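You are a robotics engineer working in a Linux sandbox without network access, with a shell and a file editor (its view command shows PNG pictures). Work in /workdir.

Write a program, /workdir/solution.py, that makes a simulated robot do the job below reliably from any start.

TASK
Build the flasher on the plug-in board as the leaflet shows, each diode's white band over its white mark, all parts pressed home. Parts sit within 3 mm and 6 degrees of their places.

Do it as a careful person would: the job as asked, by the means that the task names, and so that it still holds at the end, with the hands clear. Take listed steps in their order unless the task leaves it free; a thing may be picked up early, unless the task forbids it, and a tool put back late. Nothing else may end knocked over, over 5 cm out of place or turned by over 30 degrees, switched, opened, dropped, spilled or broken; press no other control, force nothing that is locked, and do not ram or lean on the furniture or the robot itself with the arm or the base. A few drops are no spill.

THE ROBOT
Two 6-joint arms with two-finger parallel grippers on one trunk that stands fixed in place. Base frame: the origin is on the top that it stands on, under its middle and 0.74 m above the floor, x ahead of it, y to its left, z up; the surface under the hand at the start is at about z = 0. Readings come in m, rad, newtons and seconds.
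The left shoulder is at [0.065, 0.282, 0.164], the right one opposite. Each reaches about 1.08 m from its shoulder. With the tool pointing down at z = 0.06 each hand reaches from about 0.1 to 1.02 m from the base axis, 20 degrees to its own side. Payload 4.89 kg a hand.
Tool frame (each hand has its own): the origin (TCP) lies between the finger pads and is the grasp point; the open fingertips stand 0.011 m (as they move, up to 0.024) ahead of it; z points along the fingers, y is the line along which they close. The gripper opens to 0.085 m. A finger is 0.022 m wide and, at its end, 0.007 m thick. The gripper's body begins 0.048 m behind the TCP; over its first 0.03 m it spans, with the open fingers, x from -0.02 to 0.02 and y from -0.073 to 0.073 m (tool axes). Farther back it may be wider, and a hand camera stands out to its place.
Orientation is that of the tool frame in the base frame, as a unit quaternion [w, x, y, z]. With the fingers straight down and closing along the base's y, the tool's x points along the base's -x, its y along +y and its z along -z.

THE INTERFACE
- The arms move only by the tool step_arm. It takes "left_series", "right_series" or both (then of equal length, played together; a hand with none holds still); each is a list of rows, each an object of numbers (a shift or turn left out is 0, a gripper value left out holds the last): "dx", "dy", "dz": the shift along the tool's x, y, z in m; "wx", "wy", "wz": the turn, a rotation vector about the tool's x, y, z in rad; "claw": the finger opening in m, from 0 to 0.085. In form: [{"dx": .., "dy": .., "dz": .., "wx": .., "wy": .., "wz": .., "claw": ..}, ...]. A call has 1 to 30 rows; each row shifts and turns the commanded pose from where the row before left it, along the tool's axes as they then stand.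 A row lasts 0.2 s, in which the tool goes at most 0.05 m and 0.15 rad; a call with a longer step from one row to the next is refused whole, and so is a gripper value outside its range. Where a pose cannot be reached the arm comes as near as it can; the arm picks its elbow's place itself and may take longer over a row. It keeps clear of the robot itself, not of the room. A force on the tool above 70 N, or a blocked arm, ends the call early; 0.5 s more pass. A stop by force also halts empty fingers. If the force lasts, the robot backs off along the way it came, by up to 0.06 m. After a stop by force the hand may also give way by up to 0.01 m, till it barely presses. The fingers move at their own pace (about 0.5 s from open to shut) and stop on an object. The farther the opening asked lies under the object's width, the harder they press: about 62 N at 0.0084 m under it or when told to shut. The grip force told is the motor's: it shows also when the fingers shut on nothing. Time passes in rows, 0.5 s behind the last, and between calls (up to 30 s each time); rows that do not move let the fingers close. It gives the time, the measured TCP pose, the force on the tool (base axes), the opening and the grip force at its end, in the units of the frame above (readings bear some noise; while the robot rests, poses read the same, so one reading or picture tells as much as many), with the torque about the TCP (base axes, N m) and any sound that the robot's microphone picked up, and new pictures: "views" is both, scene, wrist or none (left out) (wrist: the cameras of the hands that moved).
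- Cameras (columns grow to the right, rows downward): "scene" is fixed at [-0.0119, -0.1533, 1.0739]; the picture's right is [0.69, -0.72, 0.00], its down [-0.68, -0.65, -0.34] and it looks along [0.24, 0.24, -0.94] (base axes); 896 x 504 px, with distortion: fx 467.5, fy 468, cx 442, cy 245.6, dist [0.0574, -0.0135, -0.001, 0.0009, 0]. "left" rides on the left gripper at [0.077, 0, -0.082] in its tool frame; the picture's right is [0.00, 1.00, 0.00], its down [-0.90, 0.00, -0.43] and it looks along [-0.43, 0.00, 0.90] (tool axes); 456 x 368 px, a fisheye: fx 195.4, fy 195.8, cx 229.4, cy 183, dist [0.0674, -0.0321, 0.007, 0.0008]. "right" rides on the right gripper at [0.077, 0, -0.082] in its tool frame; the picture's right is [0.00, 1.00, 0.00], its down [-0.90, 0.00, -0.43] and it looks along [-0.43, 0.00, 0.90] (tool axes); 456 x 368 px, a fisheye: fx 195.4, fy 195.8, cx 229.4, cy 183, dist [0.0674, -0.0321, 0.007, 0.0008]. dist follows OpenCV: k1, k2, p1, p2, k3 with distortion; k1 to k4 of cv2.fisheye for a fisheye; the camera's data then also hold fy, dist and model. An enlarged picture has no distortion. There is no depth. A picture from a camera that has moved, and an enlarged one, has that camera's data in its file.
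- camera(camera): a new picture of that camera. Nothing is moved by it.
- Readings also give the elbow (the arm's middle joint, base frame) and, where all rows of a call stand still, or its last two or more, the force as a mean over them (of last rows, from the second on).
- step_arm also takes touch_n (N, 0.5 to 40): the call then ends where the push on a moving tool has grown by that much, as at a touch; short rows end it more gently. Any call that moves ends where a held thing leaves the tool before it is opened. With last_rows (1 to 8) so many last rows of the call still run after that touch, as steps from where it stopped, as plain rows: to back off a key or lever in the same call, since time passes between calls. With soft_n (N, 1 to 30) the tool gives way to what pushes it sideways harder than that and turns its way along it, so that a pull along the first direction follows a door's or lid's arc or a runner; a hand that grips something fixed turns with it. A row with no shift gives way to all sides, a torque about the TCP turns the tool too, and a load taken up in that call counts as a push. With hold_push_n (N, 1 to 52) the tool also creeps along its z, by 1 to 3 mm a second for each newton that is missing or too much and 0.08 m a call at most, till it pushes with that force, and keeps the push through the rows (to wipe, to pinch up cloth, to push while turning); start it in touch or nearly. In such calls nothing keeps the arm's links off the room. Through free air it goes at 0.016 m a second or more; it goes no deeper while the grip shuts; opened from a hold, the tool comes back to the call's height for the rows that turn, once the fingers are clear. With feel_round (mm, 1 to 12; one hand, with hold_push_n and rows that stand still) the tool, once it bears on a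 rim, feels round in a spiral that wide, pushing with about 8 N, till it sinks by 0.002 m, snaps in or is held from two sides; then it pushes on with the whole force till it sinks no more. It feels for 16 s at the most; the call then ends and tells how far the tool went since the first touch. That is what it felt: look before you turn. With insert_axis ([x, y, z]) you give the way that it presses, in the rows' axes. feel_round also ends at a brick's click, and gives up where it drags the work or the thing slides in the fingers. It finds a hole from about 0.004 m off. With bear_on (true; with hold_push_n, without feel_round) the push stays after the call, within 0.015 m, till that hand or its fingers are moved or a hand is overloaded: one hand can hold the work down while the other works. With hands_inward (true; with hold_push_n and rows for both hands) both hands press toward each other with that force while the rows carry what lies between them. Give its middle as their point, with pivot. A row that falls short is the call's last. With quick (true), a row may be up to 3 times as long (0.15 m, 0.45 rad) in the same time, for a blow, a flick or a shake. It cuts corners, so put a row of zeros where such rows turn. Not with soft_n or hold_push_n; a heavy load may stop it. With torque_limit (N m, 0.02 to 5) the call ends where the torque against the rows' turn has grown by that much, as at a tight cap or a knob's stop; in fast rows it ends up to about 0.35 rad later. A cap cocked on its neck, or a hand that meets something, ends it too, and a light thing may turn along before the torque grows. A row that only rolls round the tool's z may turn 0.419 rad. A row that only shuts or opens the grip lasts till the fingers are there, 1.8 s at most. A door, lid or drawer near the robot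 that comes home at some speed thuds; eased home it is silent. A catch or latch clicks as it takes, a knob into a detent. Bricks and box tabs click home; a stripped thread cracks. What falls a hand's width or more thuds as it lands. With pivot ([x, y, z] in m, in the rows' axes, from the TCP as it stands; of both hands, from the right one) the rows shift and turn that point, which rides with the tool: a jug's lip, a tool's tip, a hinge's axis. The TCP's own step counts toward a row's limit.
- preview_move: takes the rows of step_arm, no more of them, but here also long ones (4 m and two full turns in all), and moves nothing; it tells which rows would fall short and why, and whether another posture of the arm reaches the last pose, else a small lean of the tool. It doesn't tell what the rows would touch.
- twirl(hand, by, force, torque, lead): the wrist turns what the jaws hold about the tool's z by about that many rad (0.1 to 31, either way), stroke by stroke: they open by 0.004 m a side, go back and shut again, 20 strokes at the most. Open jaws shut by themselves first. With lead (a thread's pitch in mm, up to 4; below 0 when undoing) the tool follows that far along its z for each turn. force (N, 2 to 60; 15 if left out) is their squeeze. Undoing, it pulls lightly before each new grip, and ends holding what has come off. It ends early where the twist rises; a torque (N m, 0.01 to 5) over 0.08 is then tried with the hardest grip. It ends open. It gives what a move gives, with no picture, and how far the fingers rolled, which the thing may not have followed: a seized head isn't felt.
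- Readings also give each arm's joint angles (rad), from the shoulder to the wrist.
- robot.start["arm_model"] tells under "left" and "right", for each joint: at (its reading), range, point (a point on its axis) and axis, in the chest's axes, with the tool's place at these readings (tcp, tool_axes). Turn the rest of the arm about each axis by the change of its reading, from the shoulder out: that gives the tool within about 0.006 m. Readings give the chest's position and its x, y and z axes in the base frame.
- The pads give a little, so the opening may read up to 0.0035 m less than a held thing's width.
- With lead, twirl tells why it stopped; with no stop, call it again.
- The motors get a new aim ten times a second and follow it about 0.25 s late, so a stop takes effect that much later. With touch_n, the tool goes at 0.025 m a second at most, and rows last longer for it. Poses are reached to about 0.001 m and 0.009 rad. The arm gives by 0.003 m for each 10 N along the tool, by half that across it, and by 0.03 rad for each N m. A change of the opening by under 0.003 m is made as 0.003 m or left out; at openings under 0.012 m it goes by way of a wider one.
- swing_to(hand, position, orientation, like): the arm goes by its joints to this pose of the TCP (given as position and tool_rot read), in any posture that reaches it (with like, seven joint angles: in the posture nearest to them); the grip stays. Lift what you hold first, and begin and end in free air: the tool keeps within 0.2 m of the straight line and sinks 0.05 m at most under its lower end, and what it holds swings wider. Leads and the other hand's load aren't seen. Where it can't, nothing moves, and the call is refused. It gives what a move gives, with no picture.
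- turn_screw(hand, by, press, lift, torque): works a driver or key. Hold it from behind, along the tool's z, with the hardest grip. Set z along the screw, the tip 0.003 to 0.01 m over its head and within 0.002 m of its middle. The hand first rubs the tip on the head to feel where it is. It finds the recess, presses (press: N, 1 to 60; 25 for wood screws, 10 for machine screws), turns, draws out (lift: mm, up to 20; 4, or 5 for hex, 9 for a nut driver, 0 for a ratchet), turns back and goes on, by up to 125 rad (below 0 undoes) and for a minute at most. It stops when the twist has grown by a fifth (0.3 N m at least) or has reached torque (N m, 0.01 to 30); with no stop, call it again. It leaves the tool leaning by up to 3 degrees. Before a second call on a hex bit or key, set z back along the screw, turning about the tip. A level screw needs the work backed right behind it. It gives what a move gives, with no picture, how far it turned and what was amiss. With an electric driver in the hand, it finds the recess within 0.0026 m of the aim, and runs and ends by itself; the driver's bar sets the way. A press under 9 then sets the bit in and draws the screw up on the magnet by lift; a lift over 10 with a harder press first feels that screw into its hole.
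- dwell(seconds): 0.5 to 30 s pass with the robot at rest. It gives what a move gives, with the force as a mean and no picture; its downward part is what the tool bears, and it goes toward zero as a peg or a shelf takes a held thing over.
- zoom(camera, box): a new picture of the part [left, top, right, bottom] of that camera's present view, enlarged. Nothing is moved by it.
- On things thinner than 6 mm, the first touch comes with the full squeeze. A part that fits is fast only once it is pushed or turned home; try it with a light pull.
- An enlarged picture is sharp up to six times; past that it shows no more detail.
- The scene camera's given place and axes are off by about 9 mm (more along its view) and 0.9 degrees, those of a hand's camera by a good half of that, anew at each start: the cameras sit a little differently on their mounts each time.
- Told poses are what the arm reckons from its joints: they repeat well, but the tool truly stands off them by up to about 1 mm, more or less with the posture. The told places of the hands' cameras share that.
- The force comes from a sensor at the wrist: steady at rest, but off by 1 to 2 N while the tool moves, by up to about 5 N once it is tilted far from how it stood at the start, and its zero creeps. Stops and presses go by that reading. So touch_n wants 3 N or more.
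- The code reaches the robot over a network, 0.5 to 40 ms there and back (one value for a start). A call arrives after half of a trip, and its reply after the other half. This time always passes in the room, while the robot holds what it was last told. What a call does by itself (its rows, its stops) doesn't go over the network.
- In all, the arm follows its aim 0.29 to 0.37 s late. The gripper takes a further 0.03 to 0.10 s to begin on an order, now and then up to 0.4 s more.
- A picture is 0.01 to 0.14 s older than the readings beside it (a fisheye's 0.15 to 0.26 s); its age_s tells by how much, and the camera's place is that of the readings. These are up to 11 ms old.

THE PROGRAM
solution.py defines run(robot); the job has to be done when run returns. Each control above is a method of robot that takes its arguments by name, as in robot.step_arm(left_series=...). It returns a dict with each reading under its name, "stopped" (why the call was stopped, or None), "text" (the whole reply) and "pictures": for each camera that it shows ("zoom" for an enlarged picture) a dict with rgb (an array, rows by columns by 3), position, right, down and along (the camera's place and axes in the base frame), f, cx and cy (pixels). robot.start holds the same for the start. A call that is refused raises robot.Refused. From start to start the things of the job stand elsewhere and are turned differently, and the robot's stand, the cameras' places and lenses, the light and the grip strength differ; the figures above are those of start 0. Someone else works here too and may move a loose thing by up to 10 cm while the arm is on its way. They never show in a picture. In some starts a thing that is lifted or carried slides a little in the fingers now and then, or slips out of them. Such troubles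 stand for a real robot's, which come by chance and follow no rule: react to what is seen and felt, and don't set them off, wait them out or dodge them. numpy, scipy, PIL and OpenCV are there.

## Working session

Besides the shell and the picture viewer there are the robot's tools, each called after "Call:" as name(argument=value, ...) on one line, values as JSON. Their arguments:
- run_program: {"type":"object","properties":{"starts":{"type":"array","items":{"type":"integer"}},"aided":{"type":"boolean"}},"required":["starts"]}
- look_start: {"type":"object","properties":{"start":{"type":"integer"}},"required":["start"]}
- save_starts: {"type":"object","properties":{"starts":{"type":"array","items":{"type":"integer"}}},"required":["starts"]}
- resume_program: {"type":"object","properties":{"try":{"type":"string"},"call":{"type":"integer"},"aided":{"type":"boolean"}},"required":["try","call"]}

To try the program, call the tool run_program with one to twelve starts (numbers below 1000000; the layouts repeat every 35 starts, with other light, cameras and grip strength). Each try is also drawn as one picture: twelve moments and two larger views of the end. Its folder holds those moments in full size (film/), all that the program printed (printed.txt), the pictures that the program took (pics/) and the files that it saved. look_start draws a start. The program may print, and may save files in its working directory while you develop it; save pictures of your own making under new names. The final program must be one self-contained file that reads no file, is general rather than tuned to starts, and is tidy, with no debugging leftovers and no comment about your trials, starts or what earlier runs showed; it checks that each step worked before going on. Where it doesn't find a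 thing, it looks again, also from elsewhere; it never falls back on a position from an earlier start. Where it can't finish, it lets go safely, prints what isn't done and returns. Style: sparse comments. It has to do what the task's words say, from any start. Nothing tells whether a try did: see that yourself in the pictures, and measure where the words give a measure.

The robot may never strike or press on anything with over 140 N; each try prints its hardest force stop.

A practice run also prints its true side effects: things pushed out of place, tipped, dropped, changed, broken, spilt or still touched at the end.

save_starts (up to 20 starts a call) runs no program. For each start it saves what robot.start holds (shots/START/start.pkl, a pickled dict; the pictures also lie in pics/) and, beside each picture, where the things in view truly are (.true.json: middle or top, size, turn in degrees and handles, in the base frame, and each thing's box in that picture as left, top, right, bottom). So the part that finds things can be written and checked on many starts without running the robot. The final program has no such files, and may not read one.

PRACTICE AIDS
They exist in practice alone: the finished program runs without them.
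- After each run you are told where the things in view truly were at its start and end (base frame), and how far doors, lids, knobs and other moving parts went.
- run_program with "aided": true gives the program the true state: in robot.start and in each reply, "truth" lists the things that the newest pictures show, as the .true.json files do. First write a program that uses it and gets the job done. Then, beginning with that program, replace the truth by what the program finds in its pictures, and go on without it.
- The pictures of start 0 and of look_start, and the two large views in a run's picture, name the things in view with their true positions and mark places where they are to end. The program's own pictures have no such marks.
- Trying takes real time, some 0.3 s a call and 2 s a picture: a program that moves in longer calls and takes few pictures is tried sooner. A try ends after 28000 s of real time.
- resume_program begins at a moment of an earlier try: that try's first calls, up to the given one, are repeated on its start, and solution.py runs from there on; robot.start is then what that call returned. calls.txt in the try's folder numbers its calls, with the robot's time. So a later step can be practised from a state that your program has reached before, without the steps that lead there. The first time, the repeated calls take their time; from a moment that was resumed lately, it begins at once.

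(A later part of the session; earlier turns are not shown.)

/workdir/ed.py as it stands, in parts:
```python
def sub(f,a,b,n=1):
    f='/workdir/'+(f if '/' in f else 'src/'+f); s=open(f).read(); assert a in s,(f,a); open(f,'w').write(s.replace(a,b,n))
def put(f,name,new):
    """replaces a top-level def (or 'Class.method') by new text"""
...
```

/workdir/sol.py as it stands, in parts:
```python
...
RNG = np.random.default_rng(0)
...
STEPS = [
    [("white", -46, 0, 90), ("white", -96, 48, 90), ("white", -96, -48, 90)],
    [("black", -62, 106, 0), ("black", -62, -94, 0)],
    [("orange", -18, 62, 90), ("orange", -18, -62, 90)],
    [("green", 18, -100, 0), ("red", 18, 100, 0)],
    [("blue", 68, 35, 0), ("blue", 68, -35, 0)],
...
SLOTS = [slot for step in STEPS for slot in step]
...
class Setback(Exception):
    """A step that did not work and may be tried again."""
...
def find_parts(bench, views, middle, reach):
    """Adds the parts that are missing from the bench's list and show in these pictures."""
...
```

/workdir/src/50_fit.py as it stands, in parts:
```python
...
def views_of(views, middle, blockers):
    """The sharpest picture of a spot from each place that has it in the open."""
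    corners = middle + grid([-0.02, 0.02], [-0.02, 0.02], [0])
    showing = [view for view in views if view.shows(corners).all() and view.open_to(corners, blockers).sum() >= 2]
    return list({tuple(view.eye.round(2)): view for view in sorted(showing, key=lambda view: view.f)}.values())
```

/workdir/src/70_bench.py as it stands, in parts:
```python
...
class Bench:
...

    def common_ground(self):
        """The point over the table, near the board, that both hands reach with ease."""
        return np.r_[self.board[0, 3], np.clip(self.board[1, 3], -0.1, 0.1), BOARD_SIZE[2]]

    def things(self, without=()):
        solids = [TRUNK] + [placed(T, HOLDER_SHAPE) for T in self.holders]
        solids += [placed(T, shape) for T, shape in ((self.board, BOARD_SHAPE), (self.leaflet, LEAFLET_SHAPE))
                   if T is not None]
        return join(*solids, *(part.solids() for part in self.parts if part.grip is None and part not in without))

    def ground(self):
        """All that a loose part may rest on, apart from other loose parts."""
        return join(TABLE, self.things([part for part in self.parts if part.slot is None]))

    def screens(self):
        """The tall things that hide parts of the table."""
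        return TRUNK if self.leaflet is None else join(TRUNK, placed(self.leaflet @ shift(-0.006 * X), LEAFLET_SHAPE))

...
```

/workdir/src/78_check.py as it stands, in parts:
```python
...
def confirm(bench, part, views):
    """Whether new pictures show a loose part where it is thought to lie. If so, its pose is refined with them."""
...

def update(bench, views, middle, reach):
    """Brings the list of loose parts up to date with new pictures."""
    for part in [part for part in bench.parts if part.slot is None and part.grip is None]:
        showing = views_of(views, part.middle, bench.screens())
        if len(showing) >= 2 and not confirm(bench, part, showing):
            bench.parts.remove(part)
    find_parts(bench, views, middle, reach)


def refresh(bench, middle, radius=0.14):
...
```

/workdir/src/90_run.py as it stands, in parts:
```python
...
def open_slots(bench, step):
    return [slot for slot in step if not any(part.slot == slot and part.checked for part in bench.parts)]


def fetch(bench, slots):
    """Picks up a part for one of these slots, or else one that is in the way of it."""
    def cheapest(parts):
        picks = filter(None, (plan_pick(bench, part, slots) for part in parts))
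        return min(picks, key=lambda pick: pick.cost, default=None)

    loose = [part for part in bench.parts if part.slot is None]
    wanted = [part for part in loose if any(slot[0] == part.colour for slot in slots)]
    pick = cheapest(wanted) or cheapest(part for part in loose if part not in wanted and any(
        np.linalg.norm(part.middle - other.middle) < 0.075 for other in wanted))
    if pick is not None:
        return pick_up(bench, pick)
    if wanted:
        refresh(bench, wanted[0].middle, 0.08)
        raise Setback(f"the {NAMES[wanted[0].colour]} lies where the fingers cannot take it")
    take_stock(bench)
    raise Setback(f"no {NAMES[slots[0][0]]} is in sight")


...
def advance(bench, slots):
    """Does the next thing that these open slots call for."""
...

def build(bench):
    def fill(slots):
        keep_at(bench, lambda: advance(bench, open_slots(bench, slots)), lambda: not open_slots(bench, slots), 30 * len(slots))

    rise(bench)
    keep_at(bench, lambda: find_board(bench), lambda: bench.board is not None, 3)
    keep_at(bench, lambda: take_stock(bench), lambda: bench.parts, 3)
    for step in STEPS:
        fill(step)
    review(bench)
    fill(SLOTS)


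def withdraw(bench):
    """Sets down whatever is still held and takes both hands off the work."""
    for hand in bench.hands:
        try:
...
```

```bash
cd /workdir; cat src/40_view.py src/50_fit.py
```

```text
# ---------------------------------------------------------------- pictures

class View:
    """A pinhole picture with the pose of its camera."""

    def __init__(self, picture, camera, hand):
        self.rgb, self.camera, self.hand = picture["rgb"], camera, hand
        self.f, self.centre = picture["f"], np.array([picture["cx"], picture["cy"]])
        self.size = np.array(self.rgb.shape[1::-1])

    @property
    def eye(self):
        return self.camera[:3, 3]

    def soft(self, blur):
        return cv2.GaussianBlur(self.rgb.astype(np.float32), (0, 0), blur) + 8

    def tone(self, blur):
        """The picture's logarithm, against the grey of the board."""
        return np.log(self.soft(blur)) - self.hand.grey

    def project(self, points):
        """Pixels and depths of points."""
        local = (points - self.eye) @ self.camera[:3, :3]
        depth = np.maximum(local[..., 2], 1e-3)
        return local[..., :2] * (self.f / depth)[..., None] + self.centre, depth

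    def rays(self, pixels):
        flat = (pixels - self.centre) / self.f
        return np.concatenate([flat, np.ones_like(flat[..., :1])], -1) @ self.camera[:3, :3].T

    def on_level(self, pixels, height):
        rays = self.rays(np.asarray(pixels, float))
        return self.eye + rays * ((height - self.eye[2]) / np.minimum(rays[..., 2:], -1e-3))

    def shows(self, points, border=0):
        pixels = self.project(points)[0]
        return ((pixels >= border) & (pixels <= self.size - 1 - border)).all(-1)

    def open_to(self, points, blockers=TRUNK):
        return first_hit(self.eye, points - self.eye, join(self.robot, blockers)) > 1

    def sample(self, image, points):
        pixels = self.project(points)[0].astype(np.float32)
        return cv2.remap(image, pixels[..., 0], pixels[..., 1], cv2.INTER_LINEAR, borderMode=cv2.BORDER_REPLICATE)


def told_camera(picture):
    return pose(axes_from(picture["along"], picture["right"]), picture["position"])


def fisheye_pixels(lens, local):
    radius = np.maximum(np.hypot(local[..., 0], local[..., 1]), 1e-9)
    angle = np.arctan2(radius, local[..., 2])
    bent = angle * np.polyval(np.r_[lens["dist"][3::-1], 1], angle ** 2)
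    return local[..., :2] * (bent / radius)[..., None] * [lens["f"], lens["fy"]] + [lens["cx"], lens["cy"]]


def slot_pose(slot):
    """Pose of a part that is home, in the board's frame."""
    colour, x, y, turn = slot
    return pose(about(Z, np.radians(turn)), [x * MM, y * MM, half_size(colour)[2]])


def slot_sockets(slot):
    pins = pin_places(slot[0])
    return carry(slot_pose(slot), np.c_[pins, np.full(len(pins), -half_size(slot[0])[2])])


SOCKETS = np.concatenate([slot_sockets(slot) for slot in SLOTS])


def log_grey(view):
    return np.log(cv2.cvtColor(view.rgb, cv2.COLOR_RGB2GRAY).astype(np.float32) + 20)


def spot_board(view, guess, reach, swing):
    """Rough pose of the board from its pattern of sockets, within `reach` and `swing` of a guess, or None."""
    cell, pad = 2 * MM, 70
    ticks = np.arange(-int(reach / cell) - pad, int(reach / cell) + pad + 1) * cell
    points = carry(guess, grid(ticks, ticks, [0])).reshape(len(ticks), len(ticks), 3)
    dark = cv2.morphologyEx(view.sample(log_grey(view), points), cv2.MORPH_BLACKHAT, np.ones((5, 5), np.uint8))
    spots = cv2.morphologyEx(dark, cv2.MORPH_OPEN, np.ones((2, 2), np.uint8)) * view.shows(points)
    spots = cv2.GaussianBlur(cv2.dilate(np.minimum(spots / 0.3, 1), np.ones((3, 3), np.uint8)), (0, 0), 0.8)
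    spots -= cv2.blur(spots, (15, 15))
    size, best = len(ticks) - 2 * pad, (0.3, None)
    height = view.eye[2] - guess[2, 3]
    for turn, lower in itertools.product(np.arange(-swing, swing, 0.025), np.arange(-3, 4) * 0.005):
        scale = height / (height + lower)
        cells = np.round(SOCKETS @ about(Z, turn).T * scale / cell).astype(int) + pad
        votes = sum(spots[i:i + size, j:j + size] for i, j, _ in cells) / len(cells)
        i, j = np.unravel_index(votes.argmax(), votes.shape)
        if votes[i, j] > best[0]:
            place = view.eye + (points[i + pad, j + pad] - view.eye) / scale
            best = votes[i, j], pose(guess[:3, :3] @ about(Z, turn), place)
    return best[1]


def find_sockets(view, places, search):
    """Indices and pixels of the sockets whose rims are seen within `search` of these places."""
    cell, grey = 0.25 * MM, log_grey(view)
    count = int(search / cell) + 20
    ticks = np.arange(-count, count + 1) * cell
    patch = grid(ticks, ticks, [0]).reshape(len(ticks), len(ticks), 3)
    radii = np.hypot(*np.mgrid[-20:21, -20:21]) * cell
    found, pixels = [], []
    for k in np.nonzero(view.shows(places, 10))[0]:
        rim = (radii - 2.7 * MM) / max(0.9 * MM, 1.6 * view.project(places[k])[1] / view.f)
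        template = (rim * np.exp(-rim ** 2)).astype(np.float32)
        match = cv2.matchTemplate(view.sample(grey, places[k] + patch), template, cv2.TM_CCOEFF_NORMED)
        i, j = np.unravel_index(match.argmax(), match.shape)
        if match[i, j] > 0.4 and 0 < i < len(match) - 1 and 0 < j < len(match) - 1:
            fine = [(a - c) / (2 * (a - 2 * b + c) - 1e-9) for a, b, c in (match[i - 1:i + 2, j], match[i, j - 1:j + 2])]
            found.append(k)
            pixels.append(view.project(places[k] + np.r_[np.add([i, j], fine) - len(match) // 2, 0] * cell)[0])
    return np.array(found, int), np.array(pixels).reshape(-1, 2)


def level_pose(values):
    return pose(about(Z, values[3]), values[:3])


def heading(T):
    return np.arctan2(T[1, 0], T[0, 0])


def match_board(view, board):
    """Sockets seen in a view whose camera is only roughly known, and where the board then seems to be."""
    board = spot_board(view, board, 0.03, 0.075)
    if board is None:
        return None
    values = np.r_[board[:3, 3], heading(board)]
    for search in (5 * MM, 2 * MM):
        found, pixels = find_sockets(view, carry(level_pose(values), SOCKETS), search)
        if len(found) < 10:
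            return None
        fit = least_squares(lambda v: (view.project(carry(level_pose(v), SOCKETS[found]))[0] - pixels).ravel(),
                            values, loss="cauchy", f_scale=search / MM / 3, x_scale=[MM, MM, MM, 0.01])
        values = fit.x
    good = np.abs(fit.fun).reshape(-1, 2).max(1) < 1.5
    return (found[good], pixels[good], level_pose(values)) if good.sum() >= 12 else None


# ---------------------------------------------------------------- finding parts in pictures

# Colours against the board's grey: log(red / green), log(blue / green), log(green).
PALETTE = {"white": (0.02, 0, 0.23), "black": (0.02, 0.03, -1.05), "orange": (0.55, -0.66, -0.33),
           "green": (-0.7, -0.41, -0.28), "red": (0.93, -0.03, -0.83), "blue": (-0.37, 0.55, -0.57),
           "beige": (0.09, -0.19, 0.09), "mat": (-0.25, -0.11, -0.38), "table": (0.14, -0.2, -0.2),
           "holder": (0.21, -0.3, -0.17), "holder's side": (0.33, -0.48, -0.8), "board": (0, 0, 0)}
SEEN, SURE = 0.15, 5
BAND = 7 * MM
ROUNDING = 1.2 * MM
FLIPS = pose(np.array([np.eye(3), about(X, np.pi), about(Y, np.pi), about(Z, np.pi)]))


def likeness(tone, *colours):
    """For each of these colours, how likely it is at each pixel."""
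    u, v, light = tone[..., 0] - tone[..., 1], tone[..., 2] - tone[..., 1], tone[..., 1]
    odds = {}
    for name, (mean_u, mean_v, mean_light) in PALETTE.items():
        depth = float(np.hypot(mean_u, mean_v))
        cos, sin = (mean_u / depth, mean_v / depth) if depth else (1.0, 0.0)
        paler = (u * cos + v * sin - depth) / (0.04 + 0.25 * depth)
        hue = (v * cos - u * sin) / (0.035 + 0.07 * depth)
        brighter = np.maximum((light - mean_light) / (0.3 if name == "black" else 0.16), (mean_light - light) / 0.5)
        odds[name] = (1 + (paler ** 2 + hue ** 2 + brighter ** 2) / 8) ** -6
    total = sum(odds.values()) + 1e-3
    return [odds[colour] / total for colour in colours]


def edge_maps(tone):
    """Thin edges, sorted into eight directions."""
    dx, dy = cv2.Sobel(tone, cv2.CV_32F, 1, 0) / 8, cv2.Sobel(tone, cv2.CV_32F, 0, 1) / 8
    xx, yy, xy = (dx * dx).sum(-1), (dy * dy).sum(-1), (dx * dy).sum(-1)
    strength, angle = np.sqrt(np.hypot(xx - yy, 2 * xy)), 0.5 * np.arctan2(2 * xy, xx - yy)
    rows, columns = np.mgrid[:len(tone), :len(tone)].astype(np.float32)
    ahead, behind = (cv2.remap(strength, columns + side * np.cos(angle), rows + side * np.sin(angle), cv2.INTER_LINEAR)
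                     for side in (1, -1))
    thin = strength ** 2 / (strength ** 2 + 0.04 ** 2) * ((strength >= ahead) & (strength >= behind))
    off = (angle[..., None] + np.pi / 2 - np.arange(8, dtype=np.float32) * np.pi / 8 + np.pi / 2) % np.pi - np.pi / 2
    return thin[..., None] * np.exp(-(off / 0.4) ** 2)


def box_edges(half, count):
    """Points along the nine edges that are seen from the box's positive corner, with the axis of each."""
    points, axes = [], []
    for axis, (a, b) in itertools.product(range(3), ((1, 1), (1, -1), (-1, 1))):
        for share in (np.arange(count) + 0.5) / count * 2 - 1:
            points.append(np.roll([0.9 * share, a, b], axis) * half)
            axes.append(axis)
    return np.array(points), np.array(axes)


class Evidence:
    """What several pictures show of one spot, as maps on which poses of a part of one colour are scored."""

    CELL, SIDE = 0.6 * MM, 160

    def __init__(self, views, colour, middle, blockers, shaded=False):
        self.views, self.colour, self.middle, self.half = views, colour, middle, half_size(colour)
        self.shaded = shaded
        self.blockers = [join(view.robot, blockers) for view in views]
        ticks = (np.arange(self.SIDE) - self.SIDE / 2) * self.CELL
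        plane = grid(ticks, ticks, [0])[:, [1, 0, 2]]
        cameras, depths, colours, edges = [], [], [], []
        self.distances = np.array([np.linalg.norm(middle - view.eye) for view in views], np.float32)
        for view, distance, solids in zip(views, self.distances, self.blockers):
            cameras.append(pose(axes_from(middle - view.eye, view.camera[:3, 0]), view.eye))
            points = carry(cameras[-1], plane + distance * Z).reshape(self.SIDE, self.SIDE, 3)
            tone = view.sample(view.tone(max(0.6, 0.55 * self.CELL * view.f / view.project(middle)[1])), points)
            depth = first_hit(view.eye, points[::2, ::2] - view.eye, solids).repeat(2, 0).repeat(2, 1) * distance
            depths.append(np.where(view.shows(points, 2), depth, 0))
            own, white, board = likeness(tone, colour, "white", "board")
            colours.append(np.dstack([own, white + 0.6 * board]))
            edges.append(edge_maps(tone))
        self.cameras, self.depth = inverse(np.array(cameras)), np.array(depths, np.float32).ravel()
        self.colours = [np.array([cv2.GaussianBlur(c, (0, 0), blur) for c in colours]).ravel() for blur in (3, 1)]
        self.edges = [np.array([np.minimum(cv2.GaussianBlur(e, (0, 0), blur) * blur * 2.3, 1) for e in edges]).ravel()
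                      for blur in (3, 1.2)]
        self.edge_points, self.edge_axes = box_edges(self.half, 4)
        self.face_axes = np.repeat(np.arange(3), 16)
        ticks = np.array([-0.8, -0.3, 0.3, 0.8])
        self.face_points = np.concatenate([np.roll(grid([1], ticks, ticks), axis, 1) for axis in range(3)]) * self.half

    def cells(self, local, points):
        """Map cells of points given in the part's frame, and whether they are in the open."""
        seen = points.astype(np.float32) @ np.swapaxes(local[..., :3, :3], -1, -2) + local[..., None, :3, 3]
        scale = self.distances[:, None, None] / self.CELL / seen[..., 2]
        column, row = (np.clip(seen[..., k] * scale + self.SIDE / 2 + 0.5, 0, self.SIDE - 1).astype(int) for k in (0, 1))
        cells = (np.arange(len(self.views))[:, None, None] * self.SIDE + row) * self.SIDE + column
        return cells, self.depth[cells] > seen[..., 2] - 1.5 * MM

    def score(self, poses, level=1, pins=False, share=False):
        """How well poses explain the pictures: by the outline, the colour of the faces and, if asked, the pins."""
        local = (self.cameras[:, None] @ poses).astype(np.float32)
        toward = -unit((local[..., None, :3, 3] @ local[..., :3, :3])[..., 0, :])
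        sides = np.sign(toward)[..., None, :]
        slant = np.sqrt(np.maximum(1 - toward ** 2, 0))
        bins = np.round(np.arctan2(local[..., 1, :3], local[..., 0, :3]) / (np.pi / 8)).astype(int) % 8
        cells, shown = self.cells(local, self.edge_points * sides)
        weights = [shown * (slant * self.half / 2 / MM)[..., self.edge_axes]]
        values = [self.edges[level][cells * 8 + bins[..., self.edge_axes]] - 0.25]
        points = self.face_points * sides
        cells, shown = self.cells(local, points)
        band = (points[..., 0] < BAND - self.half[0]) & (self.colour in DIODES)
        worth = 0.03 * (not self.shaded or self.colour not in ("white", "beige", "black"))
        weights.append(shown * (np.abs(toward) * self.half.prod() / self.half * worth / MM ** 2)[..., self.face_axes])
        values.append(self.colours[level][cells * 2 + band] - 0.4)
        if pins:
            x, y, below, side = np.array([(x, y, below * MM, side) for x, y in pin_places(self.colour)
                                          for below in (3, 6, 9, 12) for side in (-1, 1)]).T
            across = unit(np.cross(toward, Z))[..., None, :] * (side * 0.9 * PIN_RADIUS)[:, None]
            points = np.c_[x, y, -self.half[2] - below] + across
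            cells, shown = self.cells(local, points)
            passing = points[..., :2] + toward[..., None, :2] * (below / np.maximum(toward[..., 2:], 1e-3))[..., None]
            weights.append((shown & (np.abs(passing) > self.half[:2] + MM).any(-1)) * 3 * slant[..., 2:])
            values.append(self.edges[1][cells * 8 + bins[..., 2:]] - 0.3)
        totals = [(weight * value).sum((0, 2)) for weight, value in zip(weights, values)]
        if share:
            return [total / (0.7 * weight.sum((0, 2)) + 15 * len(self.views)) for total, weight in zip(totals, weights)]
        return sum(totals) / len(self.views)

    def climb(self, poses, judge, rounds, count=40):
        """Improves each pose by random steps that shrink."""
        for level, step, turn in rounds:
            steps = RNG.normal(size=(len(poses), count, 6)) * np.repeat([step * MM, np.radians(turn)], 3)
            steps *= RNG.random(steps.shape) < 0.6
            steps[:, 0] = 0
            trials = poses[:, None] @ nudge(steps)
            scores = judge(trials.reshape(-1, 4, 4), level).reshape(len(poses), count)
            poses = trials[np.arange(len(poses)), scores.argmax(1)]
        return poses, scores.max(1)

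    def search(self, ground):
        """The best pose of a part that rests on the ground near the middle, and the scores of its flips."""
        tips = np.c_[pin_places(self.colour), np.full(len(pin_places(self.colour)), -self.half[2] - PIN_LENGTH + MM)]
        corners = grid(*np.c_[-self.half, self.half])
        ground = ground[point_gaps(self.middle, ground) < 0.06]

        def judge(poses, level, pins=False):
            gaps = point_gaps(carry(poses, corners), ground).min((1, 2))
            if pins:
                ends = point_gaps(carry(poses, tips), ground).min(1)
                gaps = np.minimum(gaps, np.where(poses[:, 2, 2] > 0.99, np.minimum(ends[:, 0], ends.min(1).clip(0)), ends.min(1)))
            return self.score(poses, level, pins) + 2.5 * np.minimum(gaps / MM + 1.5, 0) - pins * np.maximum(gaps / MM - 3, 0)

        ticks = np.arange(-3, 4) * 3 * MM
        places = self.middle * [1, 1, 0] + grid(ticks, ticks, [0])
        floor, seeds = floor_at(self.middle, ground), []
        for turn, height in ((about(X, np.pi / 2), self.half[1]), (about(Y, np.pi / 2), self.half[0]),
                             (np.eye(3), self.half[2]), (np.eye(3), self.half[2] + PIN_LENGTH)):
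            yaws = np.arange(0, 2 * np.pi if self.colour in DIODES else np.pi, np.pi / 12)
            trials = pose((about(Z, yaws) @ turn)[:, None], places + (floor + height) * Z).reshape(-1, 4, 4)
            seeds.append(distinct(trials, judge(trials, 0), 3))
        trials = pose(Rotation.random(2000, rng=RNG).as_matrix(),
                      self.middle * [1, 1, 0] + (floor + 0.019) * Z + RNG.normal(size=(2000, 3)) * 4 * MM)
        seeds.append(distinct(trials, judge(trials, 0), 10))
        poses, scores = self.climb(np.concatenate(seeds), judge, [(0, 2.5, 9)] * 3 + [(0, 1.5, 6)] * 2 + [(1, 1, 4)] * 2)
        poses = distinct(poses, scores, 4)
        if self.colour == "black":
            swaps = pose(np.array([np.eye(3), about(Z, np.pi / 2), about(X, np.pi / 2), about(Y, np.pi / 2)]))
            poses = np.concatenate([poses[1:], poses[0] @ swaps])
        poses = self.climb(poses, judge, [(0, 1.5, 4), (1, 1, 4), (1, 1, 3), (1, 0.6, 2), (1, 0.4, 1.5)])[0]
        trials = (poses[:, None] @ FLIPS).reshape(-1, 4, 4)
        trials = trials[np.argsort(-judge(trials, 1, True))[:4]]
        poses, scores = self.climb(trials, lambda poses, level: judge(poses, level, True), [(1, 0.6, 2), (1, 0.3, 1)])
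        best = self.polish(poses[scores.argmax()])
        scores = judge(best @ FLIPS, 1, True)
        return self.settle(best @ FLIPS[scores.argmax()], floor), scores[scores.argmax() ^ np.arange(4)]

    def polish(self, start, spread=(4, 4, 4, 12, 12, 12), reaches=(2, 1.2, 0.8, 0.6), slack=None):
        """Fits the body's edges exactly. `spread` (mm, degrees) tells how well the starting pose is known."""
        prior = np.r_[np.multiply(spread, np.repeat([MM, np.pi / 180], 3)),
                      np.repeat(np.full(len(self.views), 0.5) if slack is None else slack, 2) * MM]
        values, (edge_points, axes) = np.zeros(len(prior)), box_edges(self.half - ROUNDING, 8)
        images = [view.soft(max(0.6, 0.2 * MM * view.f / view.project(self.middle)[1])) for view in self.views]
        for reach in np.multiply(reaches, MM):
            T, rows, misses, weights = start @ nudge(values[:6]), [], [], []
            for k, view in enumerate(self.views):
                eye = carry(inverse(T), view.eye[None])[0]
                inner, along = edge_points * np.sign(eye), np.eye(3)[axes]
                outward = np.sign(inner) * (1 - along)
                normal = unit(np.cross(along, eye - inner))
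                normal *= np.sign((normal * outward).sum(1, keepdims=True) + 1e-9)
                facing = (outward * eye > self.half).sum(1)
                points = inner + ROUNDING * np.where(facing[:, None] == 2, unit(outward), normal)
                places, normal_world = carry(T, points), normal @ T[:3, :3].T
                keep = (facing > 0) & view.shows(places, 4) & (np.abs(unit(eye)[axes]) < 0.97)
                for side in (-MM, MM):
                    rays = places + side * normal_world - view.eye
                    keep &= first_hit(view.eye, rays, self.blockers[k]) > 1 - 2 * MM / self.distances[k]
                drift = self.cameras[k, :2, :3]
                ticks = np.arange(-24, 25) * reach / 12
                lines = (places + values[6 + 2 * k:8 + 2 * k] @ drift)[:, None] + ticks[:, None] * normal_world[:, None]
                profile = sum(view.sample(images[k], lines + step * MM * (along @ T[:3, :3].T)[:, None])
                              for step in (-0.7, 0, 0.7)) / 3
                profile /= profile.mean(1, keepdims=True)
                slope = np.linalg.norm(profile[:, 4:] - profile[:, :-4], axis=-1) / (reach / 3 / MM)
                peaks = (slope[:, 1:-1] >= slope[:, :-2]) & (slope[:, 1:-1] >= slope[:, 2:])
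                merit = peaks * slope[:, 1:-1] / (slope[:, 1:-1] + 0.2) * np.exp(-0.5 * (ticks[3:-3] / reach) ** 2)
                row = np.zeros((len(points), len(prior)))
                row[:, :6] = np.c_[normal, np.cross(points, normal)]
                row[:, 6 + 2 * k:8 + 2 * k] = normal_world @ drift.T
                rows.append(row)
                misses.append(ticks[3:-3][merit.argmax(1)])
                weights.append(keep * merit.max(1) * np.where(facing == 2, 0.5, 1))
            rows, misses, weights, step = np.concatenate(rows), np.concatenate(misses), np.concatenate(weights), 0 * values
            for _ in range(4):
                weight = weights / (1 + ((misses - rows @ step) / (0.5 * reach)) ** 2) / (0.5 * MM) ** 2
                step = np.linalg.solve(rows.T * weight @ rows + np.diag(prior ** -2),
                                       rows.T @ (weight * misses) - values / prior ** 2)
            values += step
        return start @ nudge(values[:6])

    def quality(self, T):
        edges, colour = np.ravel(self.score(T[None], share=True))
        return float(edges if self.shaded else edges + 0.3 * min(colour, 0.3) + min(colour + 0.1, 0))

    def settle(self, T, floor):
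        """Lays a pose flat on the floor if it nearly lies so."""
        k = np.argmax(np.abs(T[2, :3]))
        up = T[:3, k] * np.sign(T[2, k])
        height = floor + self.half[k] + (PIN_LENGTH if k == 2 and T[2, 2] > 0 and T[2, 3] - floor > 0.02 else 0)
        if up[2] < np.cos(np.radians(5.5)) or abs(T[2, 3] - height) > 2.5 * MM:
            return T
        flat = pose(rotation(np.cross(up, Z)) @ T[:3, :3], np.r_[T[:2, 3], height])
        return self.polish(flat, np.r_[3 - 2.7 * np.eye(3)[k], 0.15 + 5 * np.eye(3)[k]], (1, 0.6))


def distinct(poses, scores, count):
    """The best poses that differ from each other."""
    poses, chosen = poses[np.argsort(-scores)[:300]], []
    while len(poses) and len(chosen) < count:
        chosen.append(poses[0])
        gap, angle = apart(poses, (poses[0] @ FLIPS)[:, None])
        poses = poses[(gap[0] > 5 * MM) | (angle.min(0) > 0.35)]
    return np.array(chosen)


def fit_outline(views, guess, outline, inward, channel, reach, swing):
    """The level pose near a guess at which a thing's outline stands out most in one mix of the colour channels."""
    views = [view for view in views if view.shows(carry(guess, outline)).sum() > 2]
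    images, best = [view.tone(1) @ np.float32(channel) for view in views], guess
    ticks = np.linspace(-1, 1, 9)
    while views and reach > MM:
        x, y, turn = grid(ticks * reach, ticks * reach, ticks * swing).T
        trials = best @ pose(about(Z, turn), np.c_[x, y, 0 * x])
        inner, outer = (carry(trials, outline + side * inward * max(reach / 5, MM)) for side in (1, -1))
        score = -20 * sum(apart(trials, guess) * np.array([[1], [0.1]]))
        for view, image in zip(views, images):
            middle = carry(best, outline)
            seen = view.shows(middle, 5) & view.open_to(middle)
            if seen.any():
                score += np.tanh((view.sample(image, inner[:, seen]) - view.sample(image, outer[:, seen])) / 0.4).sum(1)
        best, reach, swing = trials[score.argmax()], reach / 2, swing / 1.8
    return best


def rectangle(half_x, half_y, count):
    """Points round a rectangle, with the inward direction at each."""
    share = np.linspace(-0.95, 0.95, count)
    points = np.r_[grid([-half_x, half_x], share * half_y, [0]), grid(share * half_x, [-half_y, half_y], [0])]
    return points, -np.sign(points) * (np.abs(points) >= [half_x, half_y, 1])


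def fit_holder(views, guess, reach, swing):
    outline, inward = rectangle(*HOLDER_SIZE[:2] / 2, 16)
    return fit_outline(views, guess, outline + HOLDER_SIZE[2] / 2 * Z, inward, (1, 0, 0), reach, swing)


def fit_leaflet(views, guess):
    outline, inward = rectangle(LEAFLET_SIZE[2] / 2, LEAFLET_SIZE[1] / 2, 16)
    upright = LEAFLET_PLATE @ pose(about(Y, -np.pi / 2))
    outline, inward = carry(upright, outline), inward @ upright[:3, :3].T
    low = outline[:, 2] < 0.16
    return fit_outline(views, guess, outline[low], inward[low], (-1.5, 0, 2), 0.18, 0.25)


def overhead(views, points, blockers):
    """The median of what the pictures show at these points of a level, where nothing hides them."""
    count, layers = np.zeros(points.shape[:2], int), np.full((8,) + points.shape, np.nan, np.float32)
    for view in views:
        seen = view.shows(points) & (count < len(layers))
        if seen.any():
            seen[seen] = view.open_to(points[seen], blockers)
            layers[count[seen], *np.nonzero(seen)] = view.sample(view.tone(1), points)[seen]
            count += seen
    layers.sort(0)
    middle = [np.take_along_axis(layers, k[None, ..., None], 0)[0] for k in (np.maximum(count - 1, 0) // 2, count // 2)]
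    return np.nan_to_num(sum(middle) / 2), count > 0


def blobs(views, middle, reach, colours, ground, blockers):
    """For each colour, the places where a patch of it stands out, best first, with their strength."""
    cell = 2 * MM
    xs, ys = (np.arange(-half, half, cell) for half in reach)
    points = middle * [1, 1, 0] + grid(xs, ys, [0.019])
    points[:, 2] += 0.024 * (point_gaps(points - 0.005 * Z, ground).min(1) < -4 * MM)
    points = points.reshape(len(xs), len(ys), 3)
    tone, known = overhead(views, points, blockers)

    def mean(image, blur):
        return cv2.GaussianBlur(image * known, (0, 0), blur) / (cv2.GaussianBlur(np.float32(known), (0, 0), blur) + 0.1)

    lighter = np.tanh((mean(tone[..., 1] + 1, 2) - mean(tone[..., 1] + 1, 12)) / 0.15)
    found = {}
    for colour, likely in zip(colours, likeness(tone, *colours)):
        if colour in ("white", "beige"):
            likely = likely * (0.5 + 0.5 * lighter)
        strength = (mean(likely, 3.5) - 0.8 * mean(likely, 14)) * known
        peaks = np.nonzero((strength >= cv2.dilate(strength, np.ones((11, 11), np.uint8))) & (strength > 0.1))
        found[colour] = sorted(zip(strength[peaks], points[peaks]), key=lambda peak: -peak[0])
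    return found


def views_of(views, middle, blockers):
    """The sharpest picture of a spot from each place that has it in the open."""
    corners = middle + grid([-0.02, 0.02], [-0.02, 0.02], [0])
    showing = [view for view in views if view.shows(corners).all() and view.open_to(corners, blockers).sum() >= 2]
    return list({tuple(view.eye.round(2)): view for view in sorted(showing, key=lambda view: view.f)}.values())
```

```bash
cd /workdir; cat build.py ed.py dv.py sv.py; ls -la runs/024_start41 runs/024_start48
```

```text
import sys,glob
# build.py [dev files...]: concatenates src/*.py (+ dev files) into solution.py
s=''.join(open(f).read() for f in sorted(glob.glob('/workdir/src/*.py')))
open('/workdir/sol.py','w').write(s)
if len(sys.argv)>1 and sys.argv[1]=='-n': sys.exit()
for f in sys.argv[1:]: s+='\n\n'+open('/workdir/dev/'+f+'.py').read()
open('/workdir/solution.py','w').write(s.rstrip()+'\n')
def sub(f,a,b,n=1):
    f='/workdir/'+(f if '/' in f else 'src/'+f); s=open(f).read(); assert a in s,(f,a); open(f,'w').write(s.replace(a,b,n))
def put(f,name,new):
    """replaces a top-level def (or 'Class.method') by new text"""
    import ast
    f='/workdir/'+(f if '/' in f else 'src/'+f); s=open(f).read(); body=ast.parse(s).body
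    for part in name.split('.'):
        node=next(n for n in body if getattr(n,'name',None)==part); body=node.body
    L=s.split('\n'); first=min([node.lineno]+[d.lineno for d in node.decorator_list])
    open(f,'w').write('\n'.join(L[:first-1]+new.strip('\n').split('\n')+L[node.end_lineno:]))
"""dev helpers"""
import pickle,glob,numpy as np,cv2
import sol
from sol import *
def mkview(d):
    v=View.__new__(View); v.__dict__.update({k:x for k,x in d.items() if k!='png'})
    v.rgb=cv2.imdecode(d['png'],1); v.size=np.array(v.rgb.shape[1::-1]); return v
def load_survey(path):
    S=pickle.load(open(path,'rb')); S['views']=[mkview(d) for d in S['views']]; return S
def montage(ims,out,cols,size,labels=None):
    res=[]
    for i,im in enumerate(ims):
        k=size/max(im.shape[:2]); im=cv2.resize(np.ascontiguousarray(im),None,fx=k,fy=k,interpolation=cv2.INTER_AREA if k<1 else cv2.INTER_CUBIC)
        if im.ndim==2: im=np.dstack([im]*3)
        if labels: cv2.putText(im,str(labels[i]),(3,12),0,0.42,(255,0,255),1)
        res.append(im)
    H=max(i.shape[0] for i in res); W=max(i.shape[1] for i in res); rows=(len(res)+cols-1)//cols
    M=np.zeros((rows*H,cols*W,3),np.uint8)
    for i,im in enumerate(res): M[i//cols*H:i//cols*H+im.shape[0],i%cols*W:i%cols*W+im.shape[1]]=im
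    cv2.imwrite(out,M[...,::-1])
def load_log(path):
    f=open(path+'/log.pkl','rb'); L=[]
    while True:
        try: e=pickle.load(f)
        except Exception: break
        if e['kind']=='view': e['view']=mkview(e['view'])
        L.append(e)
    return L
from truth import things,start
CN={v:k for k,v in NAMES.items()}
def true_parts(s):
    return [(CN[n],t) for t in things(s) for n in CN if t['name'].endswith(n)]
SURV=(4,23,0,6,18,22,24,13,9,31)

class FH:
    def __init__(s,name,grey): s.name=name; s.grey=grey
def with_grey(S):
    bp=carry(S['board'],grid(np.arange(-.1,.1,.01),np.arange(-.13,.13,.01),[0])); H={}
    for h in HANDS:
        c=np.concatenate([np.log(v.sample(v.rgb,bp[None])[0].astype(np.float32)+8)[v.shows(bp,3)&(first_hit(v.eye,bp-v.eye,join(v.robot,TRUNK))>1)] for v in S['views'] if v.hand==h]); H[h]=FH(h,np.median(c,0))
    for v in S['views']: v.hand=H[v.hand]
    return S
def draw_part(v,colour,T,im=None,col=(255,0,255),crop=None):
    im=v.rgb.copy() if im is None else im; h=half_size(colour); C=grid(*np.c_[-h,h]); P=v.project(carry(T,C))[0]
    k=1
    if crop:
        c=v.project(T[:3,3])[0]; r=0.04*v.f/v.project(T[:3,3])[1]; k=crop/(2*r)
        im=cv2.warpAffine(im,np.array([[k,0,crop/2-k*c[0]],[0,k,crop/2-k*c[1]]]),(crop,crop),flags=cv2.INTER_CUBIC); f=lambda p:(p-c)*k+crop/2
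    else: f=lambda p:p
    ln=lambda a,b,cl:cv2.line(im,tuple(np.round(f(a)*16).astype(int)),tuple(np.round(f(b)*16).astype(int)),cl,1,cv2.LINE_AA,4)
    e=carry(inverse(T),v.eye[None])[0]
    for i in range(8):
        for j in range(i):
            d=C[i]!=C[j]
            if d.sum()==1 and (np.sign(C[i])*e>h)[~d].any(): ln(P[i],P[j],(0,255,255) if colour in DIODES and C[i,0]<0 and C[j,0]<0 else col)
    for x,y in pin_places(colour):
        a,b=v.project(carry(T,np.array([[x,y,-h[2]],[x,y,-h[2]-PIN_LENGTH]])))[0]; ln(a,b,(255,0,0))
    return im
def bbox_centre(T): return T[:3,3]-T[:3,2]*0.008

def load_run(run):
    L=load_log('/workdir/runs/'+run); V={e['view'].n:e['view'] for e in L if e['kind']=='view'}
    S=[e for e in L if e['kind']=='state']; H={n:FH(n,h['grey']) for n,h in zip(HANDS,S[-1]['state']['hands'])} if S else {n:FH(n,np.log(190)) for n in HANDS}
    for v in V.values(): v.hand=H[v.hand]
    return L,V

class _R: pass
def restore(L,V,entry):
    r=_R(); r.start=next(e for e in L if e['kind']=='start')['start']; b=Bench(r); S=entry['state']
    b.board,b.holders,b.leaflet=S['board'],S['holders'],S['leaflet']
    for d in S['parts']:
        p=Part(d['colour'],d['pose']); p.__dict__.update(d); p.views=[V[n] for n in d['views'] if n in V]; b.parts.append(p)
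    for h,d in zip(b.hands,S['hands']):
        h.__dict__.update(d); h.load=None if d['load'] is None else b.parts[d['load']]
    return b
def state_at(run,call):
    L,V=load_run(run); return restore(L,V,[e for e in L if e['kind']=='state' and e['call']<=call][-1]),L,V
# sv.py run cols size view numbers... : draws logged views with the fit made on them ('r' suffix = raw)
from dv import *
import sys
L,V=load_run(sys.argv[1]); ims=[]
for a in sys.argv[4:]:
    n=int(a.rstrip('r')); v=V[n]; f=[e for e in L if e['kind']=='fit' and n in e['views']]
    ims.append(draw_part(v,f[0]['colour'],f[0]['pose']) if f and a[-1]!='r' else v.rgb)
montage(ims,'v/a.png',int(sys.argv[2]),int(sys.argv[3]),sys.argv[4:])
runs/024_start41:
total 95516
drwxr-xr-x  4 agent agent     4096 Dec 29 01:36 .
drwxr-xr-x 61 agent agent     4096 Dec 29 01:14 ..
-rw-r--r--  1 agent agent    17331 Jan  1  1970 calls.txt
drwxr-xr-x  2 agent agent     4096 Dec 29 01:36 film
-rw-r--r--  1 agent agent  1596157 Jan  1  1970 film.png
-rw-r--r--  1 agent agent    42755 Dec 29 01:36 follow.txt
-rw-r--r--  1 agent agent 95962987 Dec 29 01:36 log.pkl
-rw-r--r--  1 agent agent    19546 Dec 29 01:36 log.txt
drwxr-xr-x  2 agent agent    20480 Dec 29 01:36 pics
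-rw-r--r--  1 agent agent       62 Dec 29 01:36 printed.txt
-rw-r--r--  1 agent agent   109719 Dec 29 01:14 solution.py

runs/024_start48:
total 160248
drwxr-xr-x  4 agent agent      4096 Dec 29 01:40 .
drwxr-xr-x 61 agent agent      4096 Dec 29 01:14 ..
-rw-r--r--  1 agent agent     23118 Jan  1  1970 calls.txt
drwxr-xr-x  2 agent agent      4096 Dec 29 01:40 film
-rw-r--r--  1 agent agent   1550156 Jan  1  1970 film.png
-rw-r--r--  1 agent agent     45978 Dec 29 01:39 follow.txt
-rw-r--r--  1 agent agent 162263168 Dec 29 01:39 log.pkl
-rw-r--r--  1 agent agent     20407 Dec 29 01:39 log.txt
drwxr-xr-x  2 agent agent     36864 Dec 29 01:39 pics
-rw-r--r--  1 agent agent       261 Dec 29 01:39 printed.txt
-rw-r--r--  1 agent agent    109719 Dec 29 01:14 solution.py
```

```bash
cd /workdir; python3 - <<'E'
from ed import *
sub('50_fit.py','Rotation.random(2000, rng=RNG).as_matrix()','Rotation.from_quat(RNG.normal(size=(2000, 4))).as_matrix()')
sub('50_fit.py','layers[count[seen], *np.nonzero(seen)]','layers[(count[seen], *np.nonzero(seen))]')
put('78_check.py','update','''
def update(bench, views, middle, reach):
    """Brings the list of loose parts near a place up to date with new pictures."""
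    for part in [part for part in bench.loose() if (np.abs(part.middle - middle)[:2] < reach).all()]:
        showing = views_of(views, part.middle, bench.screens())
        if len(showing) >= 2 and not confirm(bench, part, showing):
            bench.parts.remove(part)
    find_parts(bench, views, middle, reach)
''')
sub('70_bench.py','''    def common_ground(self):''','''    def loose(self):
        return [part for part in self.parts if part.slot is None and part.grip is None]

    def common_ground(self):''')
sub('70_bench.py','self.things([part for part in self.parts if part.slot is None])','self.things(self.loose())')
sub('90_run.py','''    loose = [part for part in bench.parts if part.slot is None]
    wanted = [part for part in loose if any(slot[0] == part.colour for slot in slots)]
    pick = cheapest(wanted) or cheapest(part for part in loose if part not in wanted and any(''','''    wanted = [part for part in bench.loose() if any(slot[0] == part.colour for slot in slots)]
    pick = cheapest(wanted) or cheapest(part for part in bench.loose() if part not in wanted and any(''')
put('90_run.py','keep_at','''
def attempt(bench, action, *arguments):
    """Runs an action. Returns what went wrong, if anything did."""
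    try:
        action(*arguments)
    except (Setback, Slip, bench.robot.Refused, ValueError, IndexError, cv2.error) as trouble:
        return trouble
    return None


def keep_at(bench, action, done, tries, remedy=None):
    """Repeats an action until it has had its effect. The remedy follows every fourth setback in a row."""
    troubles = []
    for _ in range(tries):
        if done():
            return
        trouble = attempt(bench, action, bench)
        troubles = troubles + [trouble] if trouble else []
        if remedy and troubles and len(troubles) % 4 == 0:
            attempt(bench, remedy, bench)
    if not done():
        raise Setback(troubles[-1] if troubles else "it took too many tries")
''')
put('90_run.py','build','''
def build(bench):
    def fill(slots):
        keep_at(bench, lambda bench: advance(bench, open_slots(bench, slots)), lambda: not open_slots(bench, slots),
                30 * len(slots), take_stock)

    attempt(bench, rise, bench)
    keep_at(bench, find_board, lambda: bench.board is not None, 3)
    keep_at(bench, take_stock, lambda: bench.parts, 3)
    for step in STEPS:
        fill(step)
    for part in bench.parts:
        part.checked, part.views = False, []
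    attempt(bench, review, bench)
    fill(SLOTS)
''')
E
sed -n '/^def review/,$p' src/90_run.py
```

```text
def review(bench):
    """Looks the whole board over. Parts that do not seem to be home are to be checked again."""
    views = look_round(bench, bench.board[:3, 3], 0.15, 3)
    for part in bench.parts:
        showing = views_of(views, part.middle, bench.screens())
        height = standing(bench, part, showing) if len(showing) > 1 else None
        if height is None or height > 2.5 * MM:
            part.checked, part.views = False, []


def build(bench):
    def fill(slots):
        keep_at(bench, lambda bench: advance(bench, open_slots(bench, slots)), lambda: not open_slots(bench, slots),
                30 * len(slots), take_stock)

    attempt(bench, rise, bench)
    keep_at(bench, find_board, lambda: bench.board is not None, 3)
    keep_at(bench, take_stock, lambda: bench.parts, 3)
    for step in STEPS:
        fill(step)
    for part in bench.parts:
        part.checked, part.views = False, []
    attempt(bench, review, bench)
    fill(SLOTS)


def withdraw(bench):
    """Sets down whatever is still held and takes both hands off the work."""
    for hand in bench.hands:
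        try:
            keep_at(bench, lambda: lay_down(bench, hand, []), lambda: hand.load is None, 3)
        except Setback:
            hand.line(shift(-hand.tool[2, 3] * Z) @ hand.tool, touch_n=5)
            open_and_leave(hand, HOVER @ hand.tool)
        except Slip:
            pass
    for hand in bench.hands:
        bench.make_way(hand, placed(bench.board, BOARD_SHAPE))


def run(robot):
    bench = Bench(robot)
    try:
        build(bench)
    except Setback as reason:
        missing = ", ".join(NAMES[slot[0]] for slot in open_slots(bench, SLOTS))
        print(f"Not finished: {reason}. Not plugged in: {missing or 'nothing, but the last check is missing'}.")
    if bench.board is not None:
        withdraw(bench)
```

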